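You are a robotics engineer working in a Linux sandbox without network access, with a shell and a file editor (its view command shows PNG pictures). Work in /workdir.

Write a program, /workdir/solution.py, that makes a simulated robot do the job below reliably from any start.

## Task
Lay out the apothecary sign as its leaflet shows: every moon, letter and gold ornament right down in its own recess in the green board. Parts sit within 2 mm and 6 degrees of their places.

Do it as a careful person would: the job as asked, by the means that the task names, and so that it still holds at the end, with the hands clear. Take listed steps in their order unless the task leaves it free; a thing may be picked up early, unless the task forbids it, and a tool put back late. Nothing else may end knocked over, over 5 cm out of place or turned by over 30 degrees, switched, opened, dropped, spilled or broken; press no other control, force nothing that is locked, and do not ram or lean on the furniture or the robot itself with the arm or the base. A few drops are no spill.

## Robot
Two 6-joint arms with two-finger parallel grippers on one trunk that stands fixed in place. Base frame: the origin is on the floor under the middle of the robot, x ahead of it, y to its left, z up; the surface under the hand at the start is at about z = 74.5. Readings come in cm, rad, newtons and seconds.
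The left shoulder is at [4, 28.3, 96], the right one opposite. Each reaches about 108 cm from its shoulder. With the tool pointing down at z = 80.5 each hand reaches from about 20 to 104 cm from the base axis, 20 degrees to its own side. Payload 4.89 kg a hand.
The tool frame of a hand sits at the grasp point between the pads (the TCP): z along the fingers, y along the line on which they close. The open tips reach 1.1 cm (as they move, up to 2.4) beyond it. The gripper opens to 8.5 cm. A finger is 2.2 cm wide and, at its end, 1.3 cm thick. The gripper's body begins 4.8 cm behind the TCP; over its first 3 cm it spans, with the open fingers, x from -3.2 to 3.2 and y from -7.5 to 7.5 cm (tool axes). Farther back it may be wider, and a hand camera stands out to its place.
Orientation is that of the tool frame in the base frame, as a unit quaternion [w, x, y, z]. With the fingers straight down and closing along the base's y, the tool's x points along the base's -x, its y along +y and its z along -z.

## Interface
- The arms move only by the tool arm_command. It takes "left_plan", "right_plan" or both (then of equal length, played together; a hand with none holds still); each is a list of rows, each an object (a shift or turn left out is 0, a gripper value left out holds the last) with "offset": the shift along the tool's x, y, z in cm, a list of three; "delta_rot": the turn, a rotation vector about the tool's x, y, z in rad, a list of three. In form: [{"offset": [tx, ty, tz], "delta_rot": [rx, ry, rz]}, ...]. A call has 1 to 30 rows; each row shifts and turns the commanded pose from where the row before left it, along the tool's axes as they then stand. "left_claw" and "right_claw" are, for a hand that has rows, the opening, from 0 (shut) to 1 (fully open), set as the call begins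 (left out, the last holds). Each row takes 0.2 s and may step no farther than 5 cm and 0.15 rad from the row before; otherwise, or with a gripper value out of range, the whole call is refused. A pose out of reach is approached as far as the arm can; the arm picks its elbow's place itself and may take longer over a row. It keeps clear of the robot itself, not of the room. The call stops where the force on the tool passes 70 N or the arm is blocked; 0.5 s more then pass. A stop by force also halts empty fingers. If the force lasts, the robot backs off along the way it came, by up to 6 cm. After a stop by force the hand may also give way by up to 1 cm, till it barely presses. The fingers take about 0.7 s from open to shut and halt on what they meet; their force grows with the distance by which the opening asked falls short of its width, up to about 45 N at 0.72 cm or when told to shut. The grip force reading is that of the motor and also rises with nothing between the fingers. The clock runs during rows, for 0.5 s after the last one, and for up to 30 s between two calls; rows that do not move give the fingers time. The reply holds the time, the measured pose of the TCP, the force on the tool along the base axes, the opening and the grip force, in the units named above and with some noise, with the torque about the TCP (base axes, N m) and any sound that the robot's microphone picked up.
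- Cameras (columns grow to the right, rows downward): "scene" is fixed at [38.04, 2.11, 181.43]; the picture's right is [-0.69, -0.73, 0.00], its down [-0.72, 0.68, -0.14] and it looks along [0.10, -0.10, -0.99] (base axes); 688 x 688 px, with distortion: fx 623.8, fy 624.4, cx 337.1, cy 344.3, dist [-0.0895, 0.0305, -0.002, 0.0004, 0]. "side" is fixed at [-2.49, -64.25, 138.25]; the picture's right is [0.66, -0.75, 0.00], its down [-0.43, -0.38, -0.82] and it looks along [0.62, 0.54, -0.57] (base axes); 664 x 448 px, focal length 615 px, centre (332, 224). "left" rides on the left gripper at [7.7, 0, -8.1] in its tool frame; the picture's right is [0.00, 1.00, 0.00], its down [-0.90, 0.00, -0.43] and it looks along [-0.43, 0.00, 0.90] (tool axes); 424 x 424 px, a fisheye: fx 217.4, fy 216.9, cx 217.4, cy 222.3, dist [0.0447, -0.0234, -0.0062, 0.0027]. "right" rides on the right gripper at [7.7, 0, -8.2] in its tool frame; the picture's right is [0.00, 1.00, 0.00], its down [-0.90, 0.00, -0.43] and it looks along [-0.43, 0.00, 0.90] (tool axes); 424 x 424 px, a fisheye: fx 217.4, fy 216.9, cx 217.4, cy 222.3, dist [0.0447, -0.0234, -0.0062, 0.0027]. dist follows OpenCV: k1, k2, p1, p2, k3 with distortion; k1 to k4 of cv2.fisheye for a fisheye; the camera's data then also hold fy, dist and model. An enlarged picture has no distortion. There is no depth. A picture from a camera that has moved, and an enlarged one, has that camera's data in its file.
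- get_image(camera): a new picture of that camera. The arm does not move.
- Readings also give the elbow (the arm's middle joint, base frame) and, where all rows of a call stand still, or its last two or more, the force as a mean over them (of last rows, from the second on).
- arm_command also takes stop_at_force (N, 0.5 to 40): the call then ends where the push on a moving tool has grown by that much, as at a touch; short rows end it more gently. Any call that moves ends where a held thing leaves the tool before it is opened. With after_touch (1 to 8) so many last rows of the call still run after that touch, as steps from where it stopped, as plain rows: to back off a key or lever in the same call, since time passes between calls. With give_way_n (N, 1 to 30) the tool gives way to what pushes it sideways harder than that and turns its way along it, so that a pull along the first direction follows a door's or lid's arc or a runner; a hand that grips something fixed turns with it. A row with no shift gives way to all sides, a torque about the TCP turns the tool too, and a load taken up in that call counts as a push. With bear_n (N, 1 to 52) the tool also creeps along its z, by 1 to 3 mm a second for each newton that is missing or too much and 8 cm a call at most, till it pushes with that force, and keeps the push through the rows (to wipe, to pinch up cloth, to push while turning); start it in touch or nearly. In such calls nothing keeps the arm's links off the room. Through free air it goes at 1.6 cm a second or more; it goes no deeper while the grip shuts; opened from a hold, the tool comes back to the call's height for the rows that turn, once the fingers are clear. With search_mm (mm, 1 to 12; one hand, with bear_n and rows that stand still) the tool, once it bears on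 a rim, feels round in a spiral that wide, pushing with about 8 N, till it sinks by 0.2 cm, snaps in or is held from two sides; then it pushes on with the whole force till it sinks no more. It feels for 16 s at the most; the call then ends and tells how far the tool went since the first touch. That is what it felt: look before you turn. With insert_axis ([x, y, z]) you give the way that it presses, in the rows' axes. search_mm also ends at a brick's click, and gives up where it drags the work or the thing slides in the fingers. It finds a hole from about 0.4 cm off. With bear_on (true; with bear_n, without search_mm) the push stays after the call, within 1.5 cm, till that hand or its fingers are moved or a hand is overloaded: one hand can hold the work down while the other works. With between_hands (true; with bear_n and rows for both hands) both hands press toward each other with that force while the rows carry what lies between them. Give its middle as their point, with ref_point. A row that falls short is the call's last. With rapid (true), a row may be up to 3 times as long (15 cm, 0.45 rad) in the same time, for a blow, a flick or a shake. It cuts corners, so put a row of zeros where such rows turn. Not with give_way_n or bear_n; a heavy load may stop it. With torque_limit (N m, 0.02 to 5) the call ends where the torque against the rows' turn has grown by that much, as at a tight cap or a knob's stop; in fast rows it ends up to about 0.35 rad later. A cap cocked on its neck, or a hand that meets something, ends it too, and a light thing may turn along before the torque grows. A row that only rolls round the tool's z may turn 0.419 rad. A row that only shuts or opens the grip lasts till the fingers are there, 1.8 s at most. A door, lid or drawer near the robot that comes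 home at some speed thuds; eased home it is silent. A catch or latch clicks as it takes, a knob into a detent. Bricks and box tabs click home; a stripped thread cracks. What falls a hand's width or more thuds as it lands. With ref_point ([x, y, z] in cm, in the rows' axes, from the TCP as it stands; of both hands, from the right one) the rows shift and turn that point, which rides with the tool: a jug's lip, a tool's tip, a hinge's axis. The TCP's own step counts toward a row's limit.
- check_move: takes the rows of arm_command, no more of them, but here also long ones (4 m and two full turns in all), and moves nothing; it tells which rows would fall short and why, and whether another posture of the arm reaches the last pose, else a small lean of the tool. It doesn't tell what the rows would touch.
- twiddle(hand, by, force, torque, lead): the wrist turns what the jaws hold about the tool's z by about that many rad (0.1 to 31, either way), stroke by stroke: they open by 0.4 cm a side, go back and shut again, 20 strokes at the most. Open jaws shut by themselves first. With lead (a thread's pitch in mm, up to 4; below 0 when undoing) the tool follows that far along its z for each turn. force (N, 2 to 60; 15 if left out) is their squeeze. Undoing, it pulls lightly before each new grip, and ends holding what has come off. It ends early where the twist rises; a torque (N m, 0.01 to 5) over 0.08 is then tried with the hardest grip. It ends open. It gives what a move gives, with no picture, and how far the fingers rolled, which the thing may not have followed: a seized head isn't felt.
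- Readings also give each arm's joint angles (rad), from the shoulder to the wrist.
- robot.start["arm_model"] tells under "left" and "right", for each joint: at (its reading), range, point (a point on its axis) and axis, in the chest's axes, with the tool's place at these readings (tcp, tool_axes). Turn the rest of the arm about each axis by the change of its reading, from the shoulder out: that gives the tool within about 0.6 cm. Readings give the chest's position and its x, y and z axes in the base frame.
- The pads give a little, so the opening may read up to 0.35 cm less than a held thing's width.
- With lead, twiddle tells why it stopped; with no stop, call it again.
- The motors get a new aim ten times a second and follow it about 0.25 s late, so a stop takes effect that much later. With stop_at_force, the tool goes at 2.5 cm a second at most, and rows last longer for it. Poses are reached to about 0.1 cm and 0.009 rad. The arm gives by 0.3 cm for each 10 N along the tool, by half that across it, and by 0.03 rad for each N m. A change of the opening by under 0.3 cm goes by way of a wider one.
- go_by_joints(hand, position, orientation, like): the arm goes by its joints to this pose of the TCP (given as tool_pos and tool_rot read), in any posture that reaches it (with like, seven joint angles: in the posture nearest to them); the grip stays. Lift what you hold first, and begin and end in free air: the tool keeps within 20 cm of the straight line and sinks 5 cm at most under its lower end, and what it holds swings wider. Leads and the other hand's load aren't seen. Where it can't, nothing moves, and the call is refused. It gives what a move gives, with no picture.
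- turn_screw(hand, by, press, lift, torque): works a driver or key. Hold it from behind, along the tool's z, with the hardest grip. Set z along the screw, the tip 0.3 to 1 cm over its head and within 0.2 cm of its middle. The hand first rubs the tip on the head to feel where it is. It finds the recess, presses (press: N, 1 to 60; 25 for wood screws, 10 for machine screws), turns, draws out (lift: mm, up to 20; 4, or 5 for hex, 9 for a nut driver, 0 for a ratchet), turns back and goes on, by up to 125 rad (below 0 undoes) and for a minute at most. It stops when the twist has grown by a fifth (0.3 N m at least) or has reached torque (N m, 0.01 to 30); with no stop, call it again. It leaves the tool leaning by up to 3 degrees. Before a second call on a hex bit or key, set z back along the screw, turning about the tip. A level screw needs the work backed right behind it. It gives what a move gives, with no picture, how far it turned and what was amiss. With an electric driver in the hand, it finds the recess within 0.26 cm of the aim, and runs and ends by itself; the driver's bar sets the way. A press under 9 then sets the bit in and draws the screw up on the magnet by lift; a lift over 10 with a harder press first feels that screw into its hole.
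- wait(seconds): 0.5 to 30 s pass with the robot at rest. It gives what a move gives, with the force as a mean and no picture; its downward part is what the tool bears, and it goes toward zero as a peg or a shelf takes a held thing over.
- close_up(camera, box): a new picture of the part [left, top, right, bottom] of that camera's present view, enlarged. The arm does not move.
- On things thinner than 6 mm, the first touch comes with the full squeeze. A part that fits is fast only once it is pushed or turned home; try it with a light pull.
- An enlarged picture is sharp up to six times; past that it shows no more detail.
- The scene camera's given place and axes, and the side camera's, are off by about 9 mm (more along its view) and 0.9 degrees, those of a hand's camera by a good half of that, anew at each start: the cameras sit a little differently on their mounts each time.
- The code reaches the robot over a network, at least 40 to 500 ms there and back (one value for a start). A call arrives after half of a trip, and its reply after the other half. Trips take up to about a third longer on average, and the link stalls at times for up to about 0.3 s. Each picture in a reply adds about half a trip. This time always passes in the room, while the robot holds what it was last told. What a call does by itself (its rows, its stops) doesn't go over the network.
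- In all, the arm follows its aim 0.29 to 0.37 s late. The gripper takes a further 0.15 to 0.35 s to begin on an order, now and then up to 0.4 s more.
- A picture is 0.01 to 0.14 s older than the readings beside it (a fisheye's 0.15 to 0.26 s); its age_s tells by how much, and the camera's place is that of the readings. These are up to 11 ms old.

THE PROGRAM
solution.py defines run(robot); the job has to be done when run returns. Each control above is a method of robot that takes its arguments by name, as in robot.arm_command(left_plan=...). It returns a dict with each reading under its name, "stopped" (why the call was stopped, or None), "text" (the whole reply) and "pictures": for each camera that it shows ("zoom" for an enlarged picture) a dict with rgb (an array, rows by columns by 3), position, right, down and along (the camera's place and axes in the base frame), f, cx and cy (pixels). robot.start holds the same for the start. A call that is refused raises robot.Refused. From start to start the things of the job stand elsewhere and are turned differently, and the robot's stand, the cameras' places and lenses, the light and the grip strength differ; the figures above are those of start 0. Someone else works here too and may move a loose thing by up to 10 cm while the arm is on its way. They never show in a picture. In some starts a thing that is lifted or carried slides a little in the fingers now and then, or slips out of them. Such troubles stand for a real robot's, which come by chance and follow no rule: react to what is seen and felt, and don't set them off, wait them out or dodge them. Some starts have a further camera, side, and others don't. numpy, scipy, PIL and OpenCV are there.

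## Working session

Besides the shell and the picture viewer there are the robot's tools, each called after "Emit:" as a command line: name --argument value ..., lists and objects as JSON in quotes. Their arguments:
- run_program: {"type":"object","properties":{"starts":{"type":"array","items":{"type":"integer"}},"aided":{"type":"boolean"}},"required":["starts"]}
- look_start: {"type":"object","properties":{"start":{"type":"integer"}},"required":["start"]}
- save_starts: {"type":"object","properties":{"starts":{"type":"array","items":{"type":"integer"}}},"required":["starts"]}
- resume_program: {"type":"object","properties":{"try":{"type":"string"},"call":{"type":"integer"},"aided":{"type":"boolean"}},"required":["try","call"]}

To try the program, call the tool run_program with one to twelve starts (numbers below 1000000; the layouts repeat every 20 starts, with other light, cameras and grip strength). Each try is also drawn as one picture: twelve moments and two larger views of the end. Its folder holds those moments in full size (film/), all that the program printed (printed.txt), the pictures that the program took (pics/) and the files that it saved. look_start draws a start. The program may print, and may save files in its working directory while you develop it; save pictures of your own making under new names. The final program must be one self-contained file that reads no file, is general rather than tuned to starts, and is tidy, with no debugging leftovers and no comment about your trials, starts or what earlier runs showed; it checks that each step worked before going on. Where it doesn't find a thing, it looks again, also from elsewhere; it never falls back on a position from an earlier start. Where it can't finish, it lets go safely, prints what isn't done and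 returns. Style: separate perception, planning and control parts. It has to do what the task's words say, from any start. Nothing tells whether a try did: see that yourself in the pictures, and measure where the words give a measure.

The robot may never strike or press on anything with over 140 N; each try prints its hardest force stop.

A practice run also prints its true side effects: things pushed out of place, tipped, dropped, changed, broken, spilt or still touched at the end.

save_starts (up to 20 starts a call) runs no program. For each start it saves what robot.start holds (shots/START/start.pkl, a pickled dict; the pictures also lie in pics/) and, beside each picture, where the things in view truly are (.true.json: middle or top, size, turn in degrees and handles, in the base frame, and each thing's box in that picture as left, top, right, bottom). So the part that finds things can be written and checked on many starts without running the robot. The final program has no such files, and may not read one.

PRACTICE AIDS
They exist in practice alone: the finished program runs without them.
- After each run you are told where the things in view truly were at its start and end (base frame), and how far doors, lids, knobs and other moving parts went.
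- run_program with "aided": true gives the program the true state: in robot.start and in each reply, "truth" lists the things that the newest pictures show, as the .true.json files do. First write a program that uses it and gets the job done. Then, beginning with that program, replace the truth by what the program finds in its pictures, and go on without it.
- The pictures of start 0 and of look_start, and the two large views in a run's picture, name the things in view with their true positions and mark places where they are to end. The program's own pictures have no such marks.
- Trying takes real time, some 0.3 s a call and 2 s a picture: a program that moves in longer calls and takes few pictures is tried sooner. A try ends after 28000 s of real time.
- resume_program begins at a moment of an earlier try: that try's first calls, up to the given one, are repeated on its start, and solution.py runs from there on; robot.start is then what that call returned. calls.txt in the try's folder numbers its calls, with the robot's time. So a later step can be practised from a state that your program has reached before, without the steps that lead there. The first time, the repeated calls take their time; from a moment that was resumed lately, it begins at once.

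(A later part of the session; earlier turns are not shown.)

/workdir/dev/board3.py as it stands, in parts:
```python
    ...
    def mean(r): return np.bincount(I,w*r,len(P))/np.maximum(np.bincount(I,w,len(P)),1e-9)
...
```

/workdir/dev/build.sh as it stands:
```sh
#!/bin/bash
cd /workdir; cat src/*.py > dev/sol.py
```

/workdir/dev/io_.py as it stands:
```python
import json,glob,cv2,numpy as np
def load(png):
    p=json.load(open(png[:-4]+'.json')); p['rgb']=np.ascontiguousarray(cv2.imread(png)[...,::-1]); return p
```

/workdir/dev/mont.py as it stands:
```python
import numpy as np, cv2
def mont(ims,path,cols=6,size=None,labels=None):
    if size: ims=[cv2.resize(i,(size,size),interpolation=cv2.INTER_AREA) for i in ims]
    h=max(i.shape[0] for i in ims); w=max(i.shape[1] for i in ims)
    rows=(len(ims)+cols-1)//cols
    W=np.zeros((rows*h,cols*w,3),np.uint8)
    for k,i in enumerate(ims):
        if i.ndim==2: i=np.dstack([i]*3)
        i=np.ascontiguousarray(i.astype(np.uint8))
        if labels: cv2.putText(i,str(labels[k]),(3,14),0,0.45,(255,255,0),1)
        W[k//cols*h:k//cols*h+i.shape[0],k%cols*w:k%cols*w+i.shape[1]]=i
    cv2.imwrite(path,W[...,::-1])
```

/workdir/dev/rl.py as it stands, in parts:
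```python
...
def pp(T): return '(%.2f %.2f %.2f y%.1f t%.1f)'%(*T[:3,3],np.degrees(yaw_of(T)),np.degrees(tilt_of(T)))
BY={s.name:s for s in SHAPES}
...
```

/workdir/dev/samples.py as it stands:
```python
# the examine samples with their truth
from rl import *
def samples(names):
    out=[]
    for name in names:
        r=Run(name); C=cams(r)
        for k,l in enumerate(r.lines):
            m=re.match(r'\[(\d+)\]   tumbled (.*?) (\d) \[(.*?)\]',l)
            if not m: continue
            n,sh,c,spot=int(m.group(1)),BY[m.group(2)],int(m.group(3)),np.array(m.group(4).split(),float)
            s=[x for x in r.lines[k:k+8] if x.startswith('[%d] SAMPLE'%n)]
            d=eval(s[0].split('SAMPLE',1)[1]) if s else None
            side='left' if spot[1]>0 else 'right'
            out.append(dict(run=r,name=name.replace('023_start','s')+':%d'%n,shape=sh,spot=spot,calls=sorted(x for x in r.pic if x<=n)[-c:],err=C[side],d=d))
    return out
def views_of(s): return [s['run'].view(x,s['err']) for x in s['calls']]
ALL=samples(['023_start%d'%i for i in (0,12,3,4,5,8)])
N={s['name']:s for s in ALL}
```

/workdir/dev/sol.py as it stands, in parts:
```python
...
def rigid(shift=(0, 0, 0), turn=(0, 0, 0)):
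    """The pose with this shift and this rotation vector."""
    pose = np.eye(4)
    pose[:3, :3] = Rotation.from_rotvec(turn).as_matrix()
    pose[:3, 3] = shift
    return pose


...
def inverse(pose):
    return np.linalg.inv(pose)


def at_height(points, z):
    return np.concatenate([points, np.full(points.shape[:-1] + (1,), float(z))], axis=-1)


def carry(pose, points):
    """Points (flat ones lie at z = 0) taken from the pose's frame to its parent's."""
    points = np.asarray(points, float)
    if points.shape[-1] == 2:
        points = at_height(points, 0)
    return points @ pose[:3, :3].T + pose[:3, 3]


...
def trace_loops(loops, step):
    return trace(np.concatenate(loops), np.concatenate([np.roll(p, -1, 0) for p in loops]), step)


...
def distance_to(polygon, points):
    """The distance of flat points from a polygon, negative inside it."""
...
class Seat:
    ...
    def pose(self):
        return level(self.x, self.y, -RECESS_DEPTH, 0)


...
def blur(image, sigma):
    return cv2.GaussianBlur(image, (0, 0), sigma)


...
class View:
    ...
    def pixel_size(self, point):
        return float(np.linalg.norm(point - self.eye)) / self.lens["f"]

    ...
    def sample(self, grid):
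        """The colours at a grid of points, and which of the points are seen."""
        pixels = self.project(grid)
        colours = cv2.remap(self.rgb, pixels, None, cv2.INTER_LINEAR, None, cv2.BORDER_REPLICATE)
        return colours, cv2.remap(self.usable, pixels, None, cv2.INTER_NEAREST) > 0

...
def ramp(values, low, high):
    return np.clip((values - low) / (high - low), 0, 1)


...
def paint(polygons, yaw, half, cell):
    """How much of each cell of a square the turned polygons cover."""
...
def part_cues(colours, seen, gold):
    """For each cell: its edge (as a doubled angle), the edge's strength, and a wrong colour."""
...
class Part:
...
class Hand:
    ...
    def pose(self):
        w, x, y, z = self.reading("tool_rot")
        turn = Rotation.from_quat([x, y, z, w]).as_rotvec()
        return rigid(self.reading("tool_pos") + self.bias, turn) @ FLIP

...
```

View /tmp/m.png

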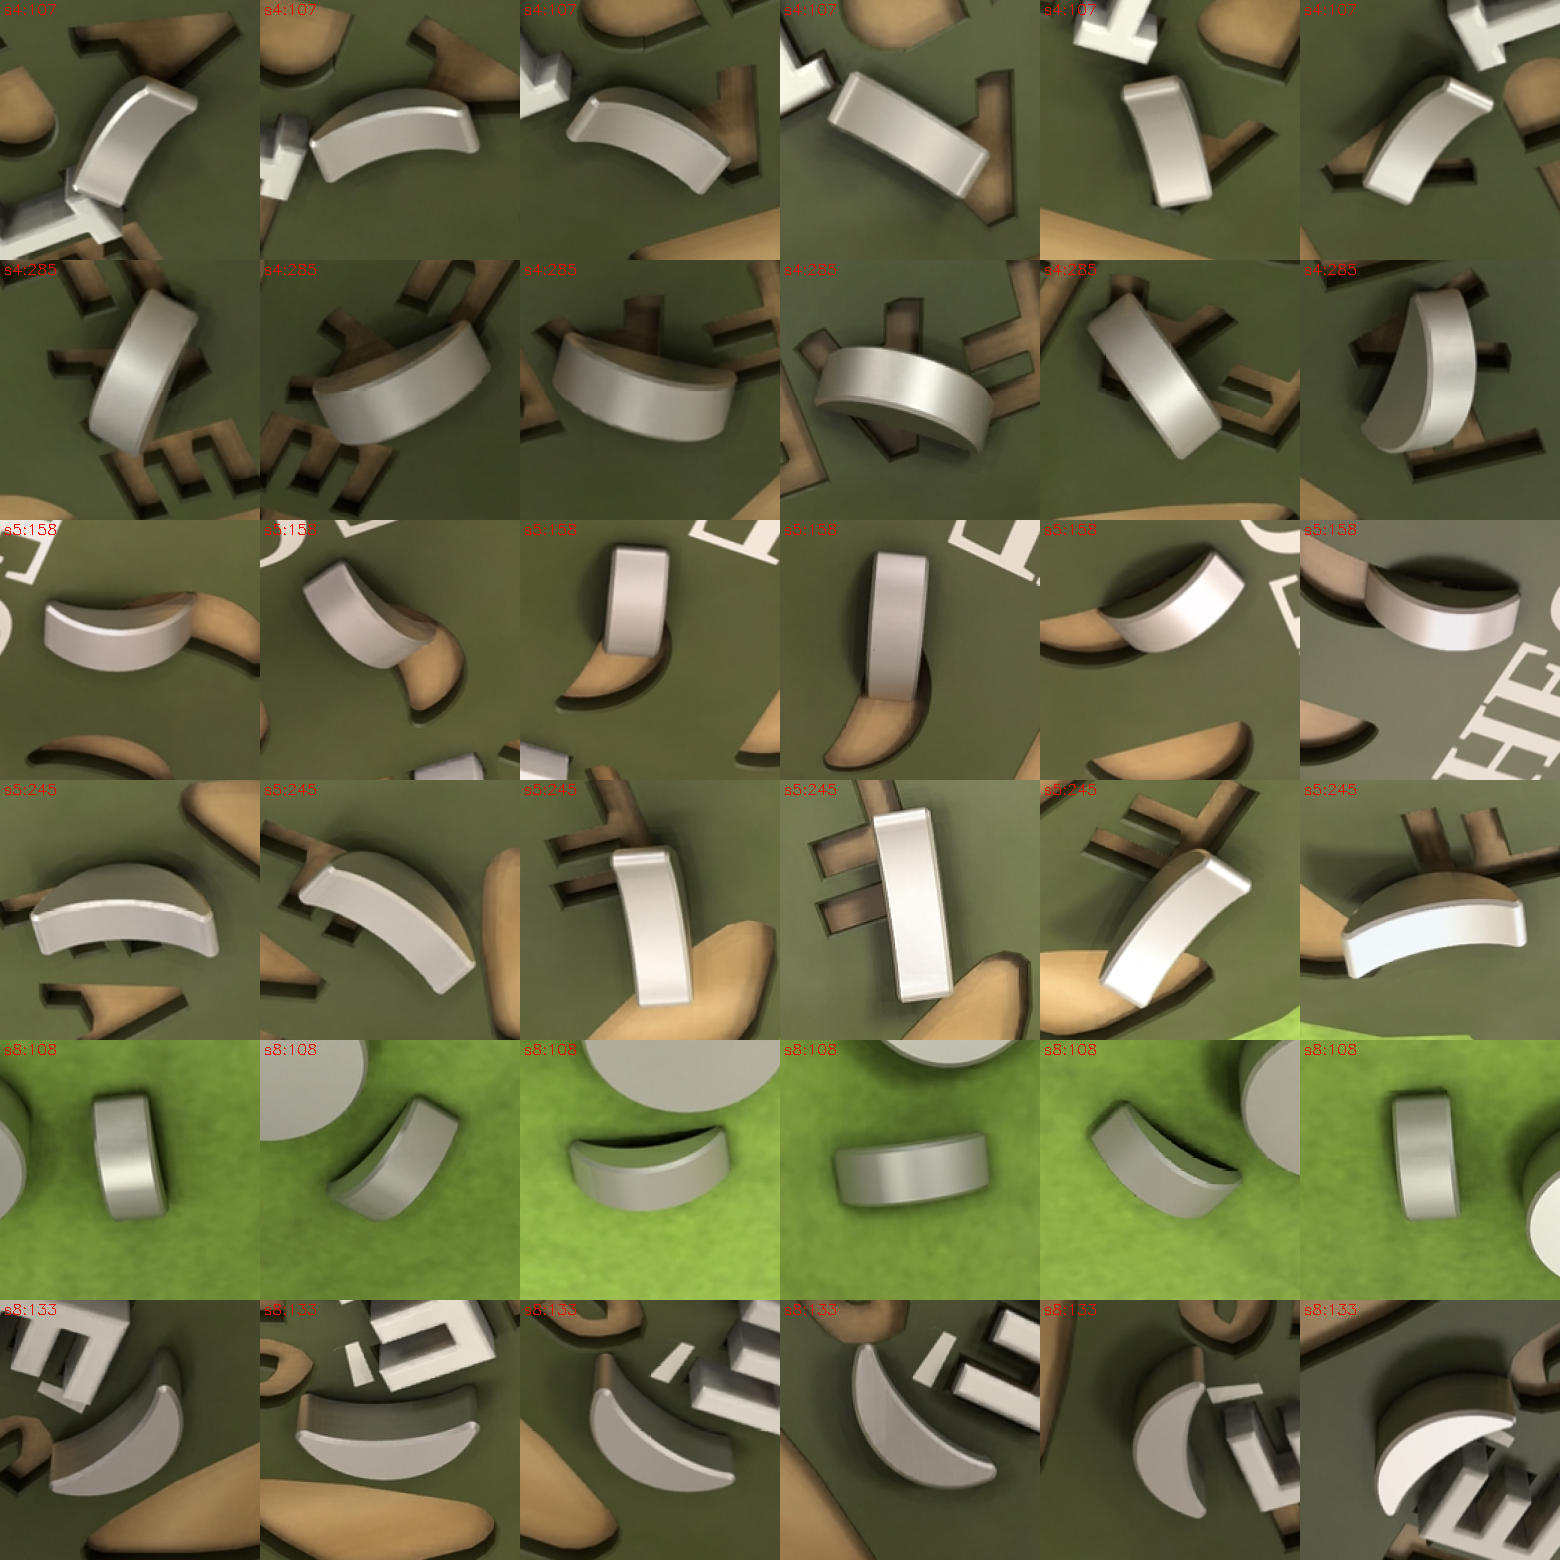

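View /tmp/m2.png

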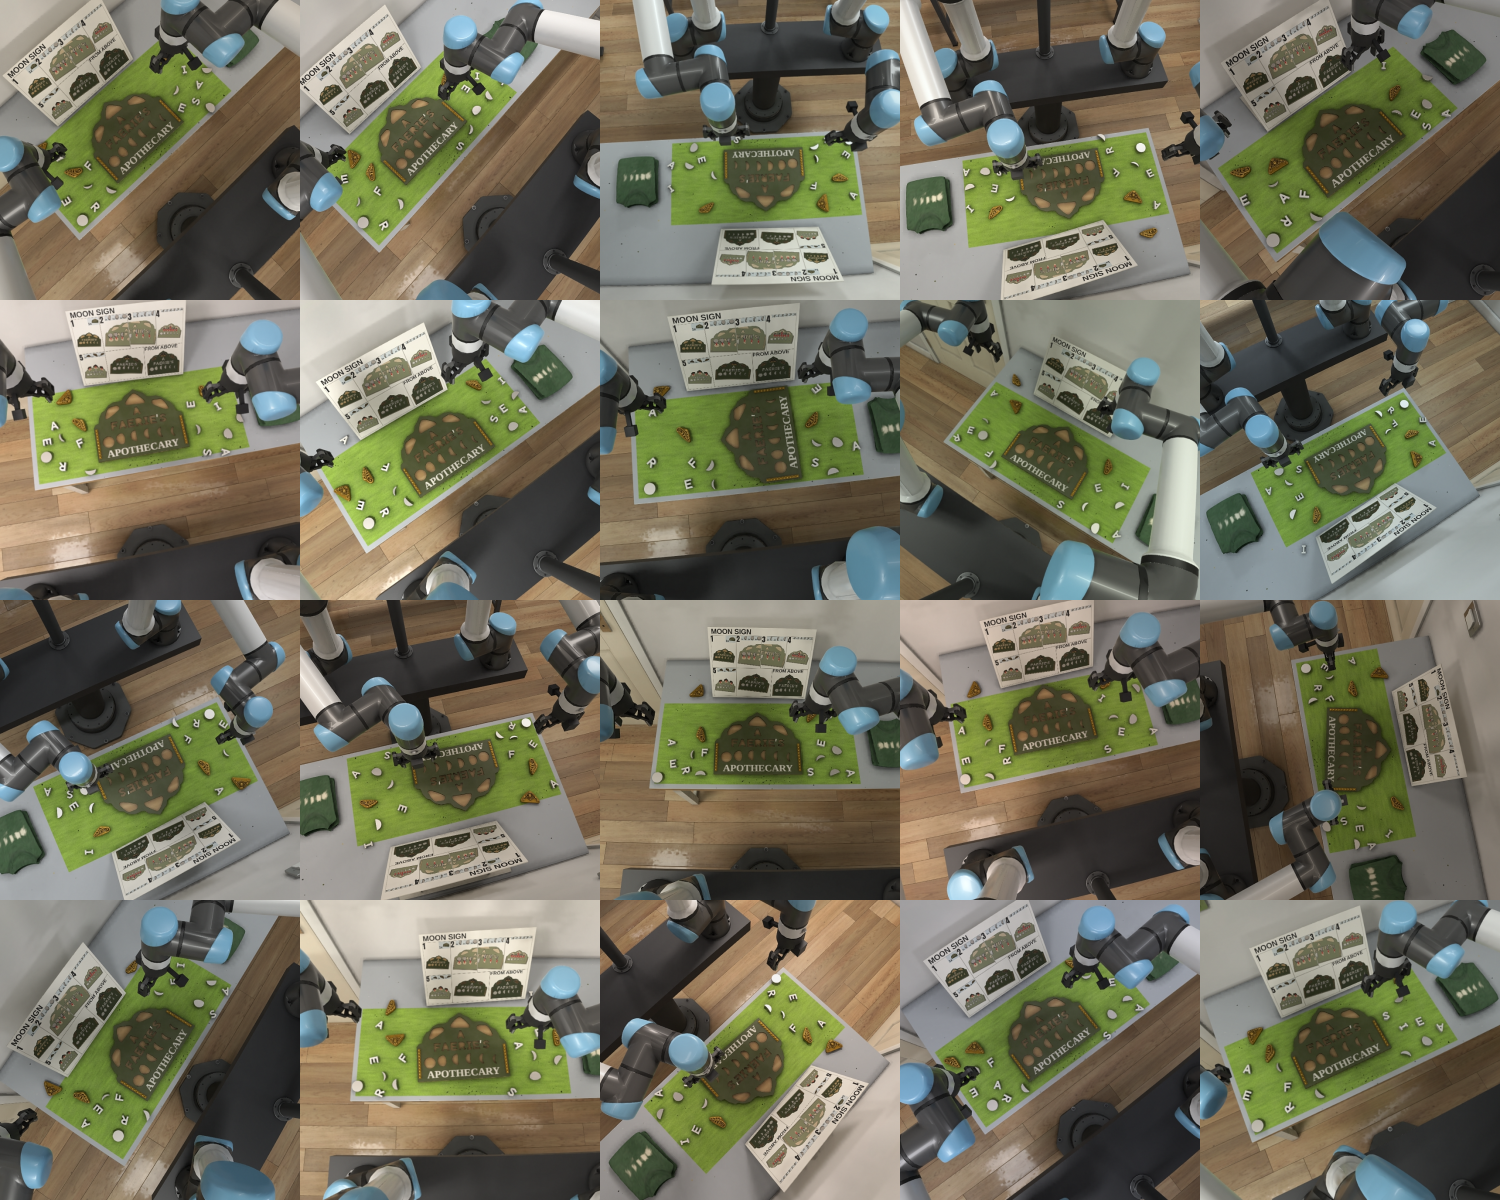

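```bash
cd /workdir; cat dev/t4.py | head -20; cat dev/t25.py; cat dev/tumble.py; cat dev/debug.py
```

```text
import sys; sys.path.insert(0,'dev')
from sol import *
from mont import *
from io_ import *
import time,pickle
NAMES={'full moon':FULL,'gibbous moon':GIBBOUS,'half moon':HALF,'thick crescent moon':THICK,'crescent moon':CRESCENT,'thin crescent moon':THIN,'sign letter a':A,'sign letter e':E,'sign letter f':F,'sign letter i':I,'sign letter r':R,'sign letter s':S,'gold scroll':LEFT_SCROLL}
def truth(s):
    T={}
    for f in glob.glob(f'shots/{s%20}/pics/*.true.json'):
        for t in json.load(open(f))['things']: T[(t['name'],tuple(t['centre']))]=t
    return list(T.values())
if __name__=='__main__':
  for s in map(int,sys.argv[1:]):
    fs=sorted(glob.glob(f'runs/006_start{s}/pics/*.png')); sc=View(load([f for f in fs if 'scene' in f][-1])); zs=[View(load(f)) for f in fs if 'zoom' in f]
    T=truth(s); tb=[t for t in T if 'board' in t['name']][0]
    t0=time.time(); b=find_board(sc,level(60,0,75.6,0),45,SEATS); t1=time.time()
    print(s,'board',b.pose[:2,3].round(1),round(np.degrees(yaw_of(b.pose)),1),round(b.quality,2),tb['centre'],tb['yaw'],round(t1-t0,1))
    find_leaflet(sc,74.5); t2=time.time()
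    C=[]
    for v,(x,y) in zip(zs,[(x,y) for x in(45,79) for y in(-45,-15,15,45)]): C+=find_parts(v,level(x,y,74.5,0),17)
from rl import *
s=5
tr=truth(s); tb=[t for t in tr if 'board' in t['name']][0]
B=level(tb['centre'][0],tb['centre'][1],75.6,np.radians(tb['yaw']))
t=Table(B,level(85.3,-3.7,74.5,np.radians(-93.6)))
t.extent=hull_of(np.array([[48,35],[81,25],[74,-32],[60,-43],[48,-34]]))
def rest(T,shape): return raised(T,74.5-carry(T,shape.body)[:,2].min())
for name,spin,tilt in [('thin crescent',90,90),('thin crescent',-90,90),('thick crescent',90,90),('half moon',-90,90),('half moon',90,90),('full moon',0,90),('letter E',90,90),('letter A',0,90),('letter I',90,90),('letter S',0,180),('letter R',0,180),('letter F',0,180),('gold crest',0,180),('left gold scroll',0,180),('gold crest',0,90),('letter S',0,30),('letter R',40,50)]:
    sh=BY[name]; seat=[x for x in SEATS if x.shape is sh][0]
    p=Part(sh,rest(level(62,27,0,0.4)@rigid(turn=(np.radians(tilt),0,0))@level(0,0,0,np.radians(spin)),sh)); t.loose=[p]
    t0=time.time(); pl=plan_transfer(t,p,seat,[]); t1=time.time()
    if pl is None: print(name,spin,tilt,None); continue
    held=inverse(pl.grasp.pose); laid=laying(sh,held,pl.grasp.width); g=free_spot(t,p,seat,pl.side,held,pl.grasp.width)
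    print('%-17s%4d%4d %.1fs %.1fs'%(name,spin,tilt,t1-t0,time.time()-t1),pl.side,'w%.2f m%.2f s%.2f'%(pl.grasp.width,pl.grasp.merit,pl.score),'pick',pp(p.pose@pl.grasp.pose),'put',g is not None and pp(g),'rest %.0f over %.0f'%(np.degrees(tilt_of(laid)),np.degrees(overbalance(sh,laid))),'low %.2f'%carry(laid,sh.body)[:,2].min())

# ---- tumbles parts on purpose, then lets the program right them
_LIMIT=1200
_rng=np.random.default_rng(SEED)
def _tru(k):
    k=k.lower().replace('left ','')
    return [(x['centre'],x['yaw'],x['tilt']) for x in _S.get('truth') or [] if x['name'].endswith(k) or k in x['name'] and 'letter' not in k and k!='crescent']
_wrap(Job,'locate',lambda r,j,h,p,v:_log('  TRUTH',_tru(p.shape.name),'found',r and _p(p.pose@rigid((0,0,.65)))))
def _tumble(j,seat,roll,height):
    t=j.table; part=j.part_for(seat); h=j.nearer_hand(part.pose)
    if not j.locate(h,part,vantage(t,h.side,part.pose,LOOK_HEIGHT)): return
    room=Room(t,part.pose,part,True)
    gs=[g for g in grasps_of(part.shape,((0.86,0,-0.6,0),))]
    g=max(gs,key=lambda g:g.merit-room.cost(h.side,part.pose@g.pose,g.width+.8)+_rng.uniform(0,.3))
    if not j.pick(part,seat,Plan(h.side,g,g.width+.9,None,0)): return
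    held=j.hold.pose
    # pretend that the part is upside down, so that it is turned as far as the hand can
    goal=free_spot(t,part,seat,h.side,held@rigid((0,0,1.3),(np.pi,0,0)),g.width)
    if j.convey(raised(goal,5)):
        goal=goal@rigid(turn=(0,roll,0)); h.move(raised(goal,height+4)); h.move(raised(goal,height),pace=1); j.let_go(.8)
    _log('TUMBLED',part.shape.name)
def _do(j):
    j.sight_board(); j.calibrate_cameras(); j.survey(); t=j.table
    for i,roll,height in CASES:
        seat=SEATS[i]; _tumble(j,seat,roll,height); tried=[]
        for k in range(5):
            part=j.part_for(seat)
            if part is None: _log('GONE'); break
            if j.locate(j.nearer_hand(part.pose),part,vantage(t,nearer_side(part.pose),part.pose,LOOK_HEIGHT)):
                if t.lies_flat(part): _log('RIGHTED',part.shape.name,k); break
                _loc=Job.locate; Job.locate=lambda *a:True
                j.attempt(seat,part,tried); Job.locate=_loc
Job.do=_do


# ---------------- development logging ----------------
import time as _time, traceback as _tb
np.set_printoptions(suppress=True, precision=2, linewidth=200)
_LIMIT=1100
def _p(T): return 'None' if T is None else '(%.2f %.2f %.2f y%.1f t%.1f)'%(*T[:3,3],np.degrees(yaw_of(T)),np.degrees(tilt_of(T)))
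def _v(a,k=1): return '['+' '.join('%.1f'%(x*k) for x in a)+']'
_n=[0]
def _log(*a): print('[%d]'%_n[0],*a)
def _wrap(owner,name,after,before=None):
    f=owner[name] if isinstance(owner,dict) else getattr(owner,name)
    def g(*a,**k):
        if before: before(*a,**k)
        r=f(*a,**k)
        try: after(r,*a,**k)
        except Exception as e: print('logfail',name,repr(e))
        return r
    if isinstance(owner,dict): owner[name]=g
    else: setattr(owner,name,g)
_G=globals(); _S={}
_wrap(_G,'calibrate',lambda r,*a:_log('calib',r[0][:3,3].round(3),(turn_of(r[0])*57.3).round(2),_p(r[1]),round(r[2],3)))
_wrap(Job,'calibrate_cameras',lambda r,j:[_log('CAM',k,c.error.round(6).tolist(),m.round(6).tolist()) for k,c,m in [(s,h.camera,h.mount) for s,h in j.hands.items()]+[('scene',j.scene,np.eye(4))]])
_wrap(Hand,'learn_mount',lambda r,h,*a:_log('mount',h.mount[:3,3],h.bias))
_wrap(_G,'find_leaflet',lambda r,*a:_log('leaflet',_p(r)))
_wrap(_G,'find_board',lambda r,*a:_log('find_board',_p(r),'q%.2f'%_S['fit'][0].quality))
_wrap(_G,'free_spot',lambda r,*a:_log('  free_spot',_p(r)))
def _plan(j,p,s,r): _log('PLAN',p.shape.name,_p(p.pose),'%s g%s w%.2f o%.2f m%.2f s%.2f %s'%(r.side,_p(r.grasp.pose),r.grasp.width,r.opening,r.grasp.merit,r.score,'ASIDE' if r.place is None else ''))
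_wrap(Job,'drag',lambda r,j,h,p:_log('DRAG',p.shape.name,_p(_S['dr']),'->',_p(p.pose)),lambda j,h,p:_S.update(dr=p.pose))
_wrap(Job,'touch',lambda r,j,h,p:_log('  touch %.1f'%(r*10),_v(h.force)))
_wrap(Hand,'wipe',lambda r,h,*a:_log('  wipe',_p(h.pose),_v(h.force)))
_wrap(_G,'minimize',lambda r,*a,**k:_S.update(part=Part(None,None,-r.fun)))
_wrap(Job,'survey',lambda r,j:_log('SURVEY',len(j.table.loose),[(p.shape.name[-6:],round(p.likeness,2)) for p in j.table.loose if p.likeness<0.8]))
_wrap(Job,'check_hold',lambda r,j:_log('  hold' if r else '  SLID hold',_p(j.hold.pose),'l%.2f'%_S['part'].likeness,'d',_v(j.hold.pose[:2,3]-_S['h'][:2,3],10),'%.1f'%np.degrees(wrap(yaw_of(j.hold.pose)-yaw_of(_S['h']))),'w',j.hold.hand.opening,j.hold.hand.reading('gripper_force')),lambda j:_S.update(h=j.hold.pose.copy()))
_wrap(Job,'pick',lambda r,j,p,s,pl:r or _log('  PICK FAILED w',j.hands[pl.side].opening),_plan)
_wrap(Job,'convey',lambda r,j,*a:r or _log('  LOST'))
_wrap(Job,'locate',lambda r,j,h,p,v:(r and apart(p.pose,_S['lp'])<.6) or _log('  LOCATE',r,h.side,p.shape.name,_p(_S['lp']),'->',_p(p.pose)),lambda j,h,p,v:_S.update(lp=p.pose))
_wrap(_G,'find_tumbled',lambda r,v,s,spot:_log('  tumbled',s.name,len(v),spot,*['%s %.2f'%(_p(x.pose),x.likeness) for x in sorted(r,key=lambda x:-x.likeness)[:3]]))
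_wrap(Job,'examine',lambda r,j,p,s:_log('  EXAMINE',r,j.nearer_hand(rigid(s)).side,p.shape.name,s,_p(p.pose)),lambda *a:_S.update(tri=[]))
_wrap(_G,'find_changes',lambda r,*a:_log('  changes',*[_v(x[:2]) for x in r]))
_wrap(Job,'measure',lambda r,j,h,p:_log('  measure' if r else '  MEASURE FAILED',h.side,p.shape.name,_p(p.pose),'d',_v((p.pose-_S['m'])[:3,3],10),'l',*['%.2f'%l for l in sorted(_S['tri'])[-2:]]),lambda j,h,p:_S.update(m=p.pose.copy(),tri=[]))
_wrap(_G,'triangulate',lambda r,*a,**k:_S['tri'].append(r.likeness))
_wrap(Job,'put_down',lambda r,j,*a:_log('  PUT DOWN'))
_wrap(Job,'insert',lambda r,*a:r or _log('  INSERT FAILED'))
_wrap(Job,'accept',lambda r,j,h,s,p:(r or j.table.on_board(p)) and _log('  seated' if r else '  NOT SEATED'))
_wrap(Job,'review',lambda r,j:_log('review',_p(j.table.board),[s.shape.name for s in j.table.empty],' '.join('%.2f/%.1f'%x for x in _S['rev'][-17:])),lambda j:_S.update(rev=[]))
_wrap(_G,'inspect',lambda r,v,s,g,*a,**k:(_S.update(part=r),_S.setdefault('rev',[]).append((r.likeness,10*apart(r.pose,g)))))
_wrap(_G,'align',lambda r,*a:_S.update(fit=(r,a[1])))
_wrap(Job,'sight_recess',lambda r,j,s:_log('  board' if r else '  BOARD GONE',_p(_S['fit'][0].pose),'q%.2f n%d'%(_S['fit'][0].quality,len(_S['fit'][0].points)),'d',_v((_S['fit'][0].pose@s.pose-_S['fit'][1]@s.pose)[:2,3],10)))
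_wrap(Hand,'advance',lambda r,h,g,force,pace:(force>6 or (not r and force==4)) and _log('  lower' if r else '  TOUCH',force,_v((h.pose-h.aim)[:2,3],10),'short %.1f'%((h.pose-g)[2,3]*10),_v(h.force)))
_wrap(Hand,'command',lambda r,h,*a,**k:r or 'as much as was asked' in h.reply['stopped'] or _S.update(stop=h.reply['stopped']) or _log('  STOP',h.reply['stopped'][:62],'w',h.opening,_p(h.pose)))
_wrap(Hand,'move',lambda r,h,*s,**k:r or 'left the tool' in _S.pop('stop','') or _log('  MOVE MISSED',_p(s[-1]),_p(h.pose)))
_wrap(Hand,'grip',lambda r,h,o:max(abs(h.pose[2,3]-_S['gz']),abs(h.pose[2,3]-h.aim[2,3])/2)>0.07 and _log('  GRIP z-aim %.1f -> %.1f'%((_S['gz']-h.aim[2,3])*10,(h.pose[2,3]-h.aim[2,3])*10),'w',h.opening,_v(h.force)),lambda h,o:_S.update(gz=h.pose[2,3]))
class _Over(Exception): pass
class _Counted:
    def __init__(s,r): s._r=r
    def __getattr__(s,k):
        v=getattr(s._r,k)
        if k in('arm_command','close_up','get_image','wait','check_move'):
            def g(**a):
                _n[0]+=1
                if _n[0]>_LIMIT: raise _Over()
                r=v(**a); _S['truth']=r.get('truth') or _S.get('truth'); return r
            return g
        return v
_run=run
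def run(robot):
    t=_time.process_time()
    try: _run(_Counted(robot))
    except _Over: print('OVER')
    except Exception: print(_tb.format_exc()[-1200:])
    print('cpu',round(_time.process_time()-t)); print('\n'.join(['.'*99]*22))
```

```bash
cd /workdir; dev/build.sh; cat > dev/lit.py <<'EOF'
from samples import *
@lru_cache(None)
def skin(shape, step=0.2):
    rim, outward = trace_loops([shape.outline], step)
    face = (np.argwhere(paint([shape.outline] + shape.holes, 0, shape.radius, step) > 0.5)[:, ::-1]
            - round(shape.radius / step)) * step
    layers = [(rim, z, at_height(outward, 0)) for z in np.arange(step / 2, shape.height, step)]
    layers += [(face, z, at_height(0 * face, up)) for z, up in ((0, -1), (shape.height, 1))]
    return (np.concatenate([at_height(p, z) for p, z, _ in layers]),
            np.concatenate([n for _, _, n in layers]))

CELL=0.1
def volume(views, spot, gold, others=(), half=50):
    marks = np.arange(-half, half + 1) * CELL
    grid = np.stack(np.meshgrid(marks, marks, marks[half-25:half+26], indexing="ij"), -1) + spot
    out=[]
    for view in views:
        pale = 1 - part_cues(view.rgb, 1, gold)[..., 3]
        seen = copy(view); seen.rgb = pale*(1-ramp(blur(pale, 1.5/view.pixel_size(spot)),0.6,0.95))
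        out.append(seen.sample(grid.reshape(len(marks), -1, 3))[0].reshape(grid.shape[:3]))
    return np.array(out),grid

def fit_lit(views, shape, spot, others=(), BIAS=0.65,seed=0):
    vols,grid=volume(views,spot,shape.gold)
    vol=vols.mean(0)
    for o in others:
        if np.linalg.norm(o.pose[:2,3]-spot[:2])<10:
            g=grid[vol>0.5]; q=carry(inverse(o.pose),g)
            inside=(distance_to(o.shape.outline,q[:,:2])<0.1)&(q[:,2]<o.shape.top+.3)
            v=vol[vol>0.5]; v[inside]=0.3; vol[vol>0.5]=v
    points,normals=skin(shape); points=points-shape.centre
    rng=np.random.default_rng(seed); corner=grid[0,0,0]; top=np.array(vol.shape)-1
    def rate(turns,places):
        M=turns.as_matrix().astype(np.float32)
        w=ramp(M[:,2]@normals.T,0.45,0.85)
        idx=np.clip(np.round((points@M.transpose(0,2,1)+(places-corner)[:,None])/CELL).astype(int),0,top)
        v=vol[idx[...,0],idx[...,1],idx[...,2]]
        return (w*(v-BIAS)).sum(1)*0.04,(w*v).sum(1)/(w.sum(1)+1e-6),w.sum(1)*.04
    seeds=grid[vol>0.8]
    if not len(seeds): return []
    n=8000
    turns=Rotation.random(n,rng); places=seeds[rng.integers(len(seeds),size=n)]+rng.normal(0,.3,(n,3))-[0,0,.5]
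    sc=rate(turns,places)[0]
    for k,(keep,size) in enumerate(zip(np.geomspace(1000,30,100).astype(int),np.geomspace(.4,.03,100))):
        o=np.argsort(-sc)[:keep]; turns,places,sc=turns[o],places[o],sc[o]
        t2=Rotation.from_rotvec(rng.normal(0,size*.6,(keep,3)))*turns; p2=places+rng.normal(0,size*.6,(keep,3))
        s2=rate(t2,p2)[0]; b=s2>sc
        turns=Rotation.from_quat(np.where(b[:,None],t2.as_quat(),turns.as_quat())); places[b]=p2[b]; sc[b]=s2[b]
    o=np.argsort(-sc); r=rate(turns[o],places[o])
    return [(rigid(places[i],turns[i].as_rotvec())@rigid(-shape.centre),r[0][k],r[1][k],r[2][k]) for k,i in enumerate(o)]
def others_of(s):
    return [Part(BY[n],np.array(p)) for n,p in s['d']['others']] if s['d'] else []
def desc(sh,T):
    z=carry(T,sh.body)[:,2]
    return '%s z %.1f-%.1f'%(pp(T@rigid((0,0,.65))),z.min(),z.max())
if __name__=='__main__':
  for s in ([N[n] for n in sys.argv[1:]] or ALL):
    v=views_of(s); t0=time.time(); r=fit_lit(v,s['shape'],s['spot'],others_of(s)); t=s['d'] and s['d']['truth']
    print(s['name'],s['shape'].name,t and (t['centre'],t['yaw'],t['tilt'],t['foot_top_z']),'%.0fs'%(time.time()-t0))
    for T,a,b,c in r[:1]: print('     ',desc(s['shape'],T),'sc %.2f pr %.2f area %.1f'%(a,b,c), 'ERR %.2f'%np.linalg.norm(carry(T,[0,0,.65])-t['centre']) if t else '')
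EOF
timeout 570 python3 dev/lit.py
```

```text
s0:107 thin crescent ([63.0, -16.6, 76.3], 42.0, 0, [75.6, 76.9]) 3s
      (62.72 -16.58 76.47 y34.4 t116.7) z 75.6-77.4 sc 0.83 pr 0.84 area 4.3 ERR 0.33
s0:131 crescent ([64.7, -7.7, 76.2], -134.0, 180, [75.6, 76.9]) 4s
      (64.64 -7.86 76.13 y-135.3 t164.6) z 75.3-77.0 sc 1.33 pr 0.96 area 4.4 ERR 0.19
s0:154 crescent ([57.8, -9.4, 76.4], -124.0, 90, [75.6, 77.2]) 3s
      (57.85 -9.41 76.32 y32.3 t89.5) z 75.5-77.2 sc 1.71 pr 0.99 area 5.0 ERR 0.10
s0:179 thick crescent ([58.8, -13.0, 76.2], 88.0, 0, [75.6, 76.9]) 6s
      (58.61 -7.66 76.26 y170.2 t15.4) z 75.2-77.2 sc 1.97 pr 0.99 area 5.7 ERR 5.35
s0:201 thick crescent ([64.7, -13.1, 76.2], 152.0, 180, [75.6, 76.9]) 5s
      (64.54 -13.11 76.21 y151.5 t173.1) z 75.4-77.0 sc 1.95 pr 0.99 area 5.7 ERR 0.16
s0:226 letter F ([58.0, -14.0, 76.2], -117.0, 180, [75.6, 76.9]) 10s
      (57.95 -13.97 76.09 y-115.9 t175.5) z 75.4-76.9 sc 1.60 pr 0.97 area 5.0 ERR 0.13
s12:112 thin crescent ([67.1, 2.1, 76.2], 115.0, 180, [75.6, 76.9]) 4s
      (66.93 2.26 76.14 y113.7 t158.9) z 75.3-77.0 sc 0.83 pr 0.95 area 2.7 ERR 0.24
s12:134 thin crescent ([60.3, 2.0, 76.2], 178.0, 90, [75.6, 76.8]) 4s
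      (60.23 2.01 76.16 y94.4 t85.6) z 75.5-76.8 sc 1.60 pr 1.00 area 4.6 ERR 0.08
s12:156 thin crescent None 3s
      (65.84 -4.42 75.78 y-57.2 t91.2) z 75.2-76.4 sc 1.60 pr 1.00 area 4.6 
s12:182 crescent ([68.4, 4.1, 76.2], -167.0, 180, [75.6, 76.9]) 4s
      (68.26 4.13 76.04 y-166.8 t8.9) z 75.3-76.9 sc 1.38 pr 0.97 area 4.4 ERR 0.21
s12:204 crescent ([67.0, 11.2, 76.3], -138.0, 116, [74.8, 77.9]) 5s
      (66.95 11.21 76.19 y-121.9 t76.9) z 75.2-77.6 sc 1.62 pr 0.98 area 4.9 ERR 0.13
s12:229 thick crescent ([68.5, 3.7, 76.3], 10.0, 180, [75.6, 76.9]) 5s
      (68.40 3.82 76.16 y8.9 t4.6) z 75.4-76.9 sc 1.90 pr 0.98 area 5.7 ERR 0.21
s12:251 thick crescent ([59.8, 0.2, 76.3], 70.0, 139, [74.8, 77.7]) 7s
      (59.74 0.38 75.91 y77.0 t27.5) z 74.8-77.3 sc 1.99 pr 1.00 area 5.7 ERR 0.43
s12:284 letter F ([66.8, 16.6, 76.3], 79.0, 180, [75.6, 76.9]) 5s
      (66.78 16.67 76.11 y77.5 t177.3) z 75.4-76.9 sc 1.59 pr 0.97 area 5.0 ERR 0.20
s3:108 thin crescent ([52.1, -8.4, 76.2], 151.0, 0, [75.6, 76.9]) 3s
      (57.21 -8.29 76.65 y24.8 t86.5) z 76.0-77.5 sc 1.15 pr 0.91 area 4.5 ERR 5.13
s3:133 crescent ([57.4, -2.3, 76.3], 77.0, 180, [75.6, 76.9]) 4s
      (50.88 -7.76 76.54 y88.1 t32.5) z 75.5-77.5 sc 1.31 pr 0.93 area 4.7 ERR 8.50
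s3:158 thick crescent ([54.4, 0.8, 76.6], -142.0, 90, [75.6, 77.5]) 4s
      (54.36 0.62 76.43 y45.5 t91.4) z 75.1-77.4 sc 1.56 pr 0.99 area 4.6 ERR 0.25
s3:189 thick crescent None 4s
      (45.10 34.32 75.37 y134.6 t40.6) z 74.2-76.5 sc 2.34 pr 0.99 area 6.8 
s3:213 letter F ([49.6, -5.5, 76.2], -111.0, 0, [75.6, 76.9]) 5s
      (43.99 -11.46 75.00 y-39.9 t177.7) z 74.3-75.7 sc 1.70 pr 0.99 area 5.0 ERR 8.27
s4:107 thin crescent ([59.1, 1.3, 76.2], -139.0, 90, [75.6, 76.8]) 3s
      (59.16 1.29 76.03 y-69.1 t87.8) z 75.4-76.7 sc 1.60 pr 1.00 area 4.6 ERR 0.18
s4:129 thin crescent None 3s
      (59.13 1.00 76.11 y-45.6 t80.8) z 75.4-76.8 sc 1.60 pr 1.00 area 4.6 
s4:156 crescent ([60.4, 2.7, 76.1], -150.0, 136, [74.8, 77.5]) 4s
      (60.48 2.72 75.66 y-142.1 t121.9) z 74.6-76.8 sc 1.62 pr 0.95 area 5.5 ERR 0.45
s4:191 crescent ([49.9, -9.5, 76.2], 51.0, 0, [75.6, 76.9]) 4s
      (49.81 -9.74 75.94 y43.0 t26.6) z 74.6-77.0 sc 0.98 pr 0.87 area 4.4 ERR 0.36
s4:213 crescent ([65.3, 0.9, 75.7], -41.0, 0, [75.1, 76.4]) 3s
      (65.25 1.00 75.73 y-39.5 t161.9) z 74.9-76.6 sc 1.35 pr 0.96 area 4.4 ERR 0.11
s4:237 crescent ([49.7, -9.7, 76.3], -85.0, 0, [75.6, 76.9]) 3s
      (49.74 -9.73 76.12 y-84.3 t6.2) z 75.4-76.9 sc 1.11 pr 0.91 area 4.4 ERR 0.19
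s4:263 thick crescent ([59.9, 3.2, 76.2], -80.0, 0, [75.6, 76.9]) 5s
      (59.82 3.19 76.28 y-80.9 t7.1) z 75.4-77.2 sc 1.80 pr 0.96 area 5.7 ERR 0.12
s4:285 thick crescent ([55.9, 9.6, 76.5], -30.0, 65, [75.3, 77.8]) 4s
      (55.78 9.84 75.84 y-39.0 t153.6) z 74.8-76.9 sc 1.87 pr 0.98 area 5.7 ERR 0.71
s4:310 letter F ([48.0, -11.4, 76.8], 50.0, 36, [75.5, 78.1]) 6s
      (48.10 -11.25 76.43 y49.2 t31.7) z 75.2-77.6 sc 1.47 pr 0.90 area 5.8 ERR 0.41
s4:344 letter F ([57.8, 12.8, 76.3], -135.0, 0, [75.6, 76.9]) 4s
      (57.92 12.79 75.92 y-135.1 t8.1) z 75.0-76.8 sc 1.73 pr 1.00 area 5.0 ERR 0.40
s5:71 letter I None 4s
      (66.39 -7.56 75.86 y-124.6 t149.2) z 74.8-76.9 sc 1.10 pr 0.89 area 4.5 
s5:136 thin crescent ([59.0, -5.2, 76.2], -91.0, 44, [75.0, 77.3]) 3s
      (59.13 -5.25 75.97 y-116.3 t71.9) z 74.9-76.8 sc 0.94 pr 0.89 area 3.9 ERR 0.27
s5:158 thin crescent None 2s
      (52.34 -3.05 75.34 y157.9 t89.3) z 74.7-76.1 sc 1.04 pr 0.88 area 4.5 
s5:175 thin crescent None 3s
      (58.84 -5.18 75.85 y-165.2 t90.4) z 75.0-76.5 sc 1.02 pr 0.89 area 4.3 
s5:199 crescent ([61.2, -12.8, 76.2], 34.0, 0, [75.6, 76.9]) 6s
      (67.59 -11.70 76.31 y-34.4 t88.7) z 75.5-77.2 sc 1.26 pr 0.90 area 5.0 ERR 6.48
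s5:221 crescent ([65.9, 4.2, 76.2], 15.0, 0, [75.6, 76.9]) 4s
      (65.75 4.42 76.18 y11.0 t174.7) z 75.4-76.9 sc 1.36 pr 0.96 area 4.4 ERR 0.27
s5:245 crescent ([67.7, 8.2, 76.4], -170.0, 87, [75.3, 77.5]) 5s
      (67.62 8.29 76.35 y172.7 t90.2) z 75.5-77.3 sc 1.76 pr 1.00 area 5.0 ERR 0.13
s5:269 thick crescent ([65.2, 5.3, 76.2], 130.0, 0, [75.6, 76.9]) 6s
      (65.16 5.51 76.21 y131.2 t176.5) z 75.5-76.9 sc 1.97 pr 0.99 area 5.7 ERR 0.21
s5:291 thick crescent ([64.5, -4.1, 76.2], -85.0, 0, [75.6, 76.9]) 6s
      (64.47 -4.14 76.14 y-89.4 t169.7) z 75.3-77.0 sc 1.63 pr 0.93 area 5.7 ERR 0.07
s5:317 letter F ([64.9, 3.4, 76.2], -37.0, 0, [75.6, 76.9]) 7s
      (67.79 9.90 76.19 y108.7 t147.4) z 75.1-77.5 sc 1.97 pr 0.99 area 5.7 ERR 7.12
s5:339 letter F ([68.2, -8.7, 76.2], 35.0, 0, [75.6, 76.9]) 10s
      (68.11 -8.61 76.07 y36.4 t7.8) z 75.3-77.0 sc 1.31 pr 0.91 area 5.0 ERR 0.18
s8:108 thin crescent ([47.9, 31.8, 75.1], 104.0, 90, [74.5, 75.7]) 4s
      (47.81 32.29 74.74 y-110.9 t102.3) z 73.5-75.6 sc 1.17 pr 0.96 area 3.8 ERR 0.61
s8:133 crescent ([56.0, -6.2, 76.2], 161.0, 180, [75.6, 76.9]) 5s
      (55.96 -6.17 76.17 y159.9 t169.8) z 75.4-77.0 sc 1.34 pr 0.96 area 4.4 ERR 0.06
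s8:160 thick crescent ([47.6, 10.0, 76.0], 149.0, 11, [75.0, 77.1]) 7s
      (47.27 3.33 76.13 y17.1 t2.3) z 75.4-76.8 sc 1.98 pr 1.00 area 5.7 ERR 6.68
s8:182 thick crescent ([53.8, -10.9, 76.2], 115.0, 0, [75.6, 76.9]) 8s
      (56.05 -5.43 76.19 y174.6 t153.1) z 75.2-77.2 sc 1.82 pr 0.97 area 5.7 ERR 5.92
s8:207 letter F ([51.9, 0.6, 76.3], -23.0, 0, [75.6, 76.9]) 8s
      (51.83 0.65 76.05 y-22.2 t5.0) z 75.2-76.9 sc 1.67 pr 0.98 area 5.0 ERR 0.26
s8:229 letter F ([48.0, -4.2, 76.2], -162.0, 0, [75.6, 76.9]) 8s
      (48.00 -4.15 76.14 y-160.2 t14.1) z 75.1-77.0 sc 1.29 pr 0.91 area 5.0 ERR 0.08
```

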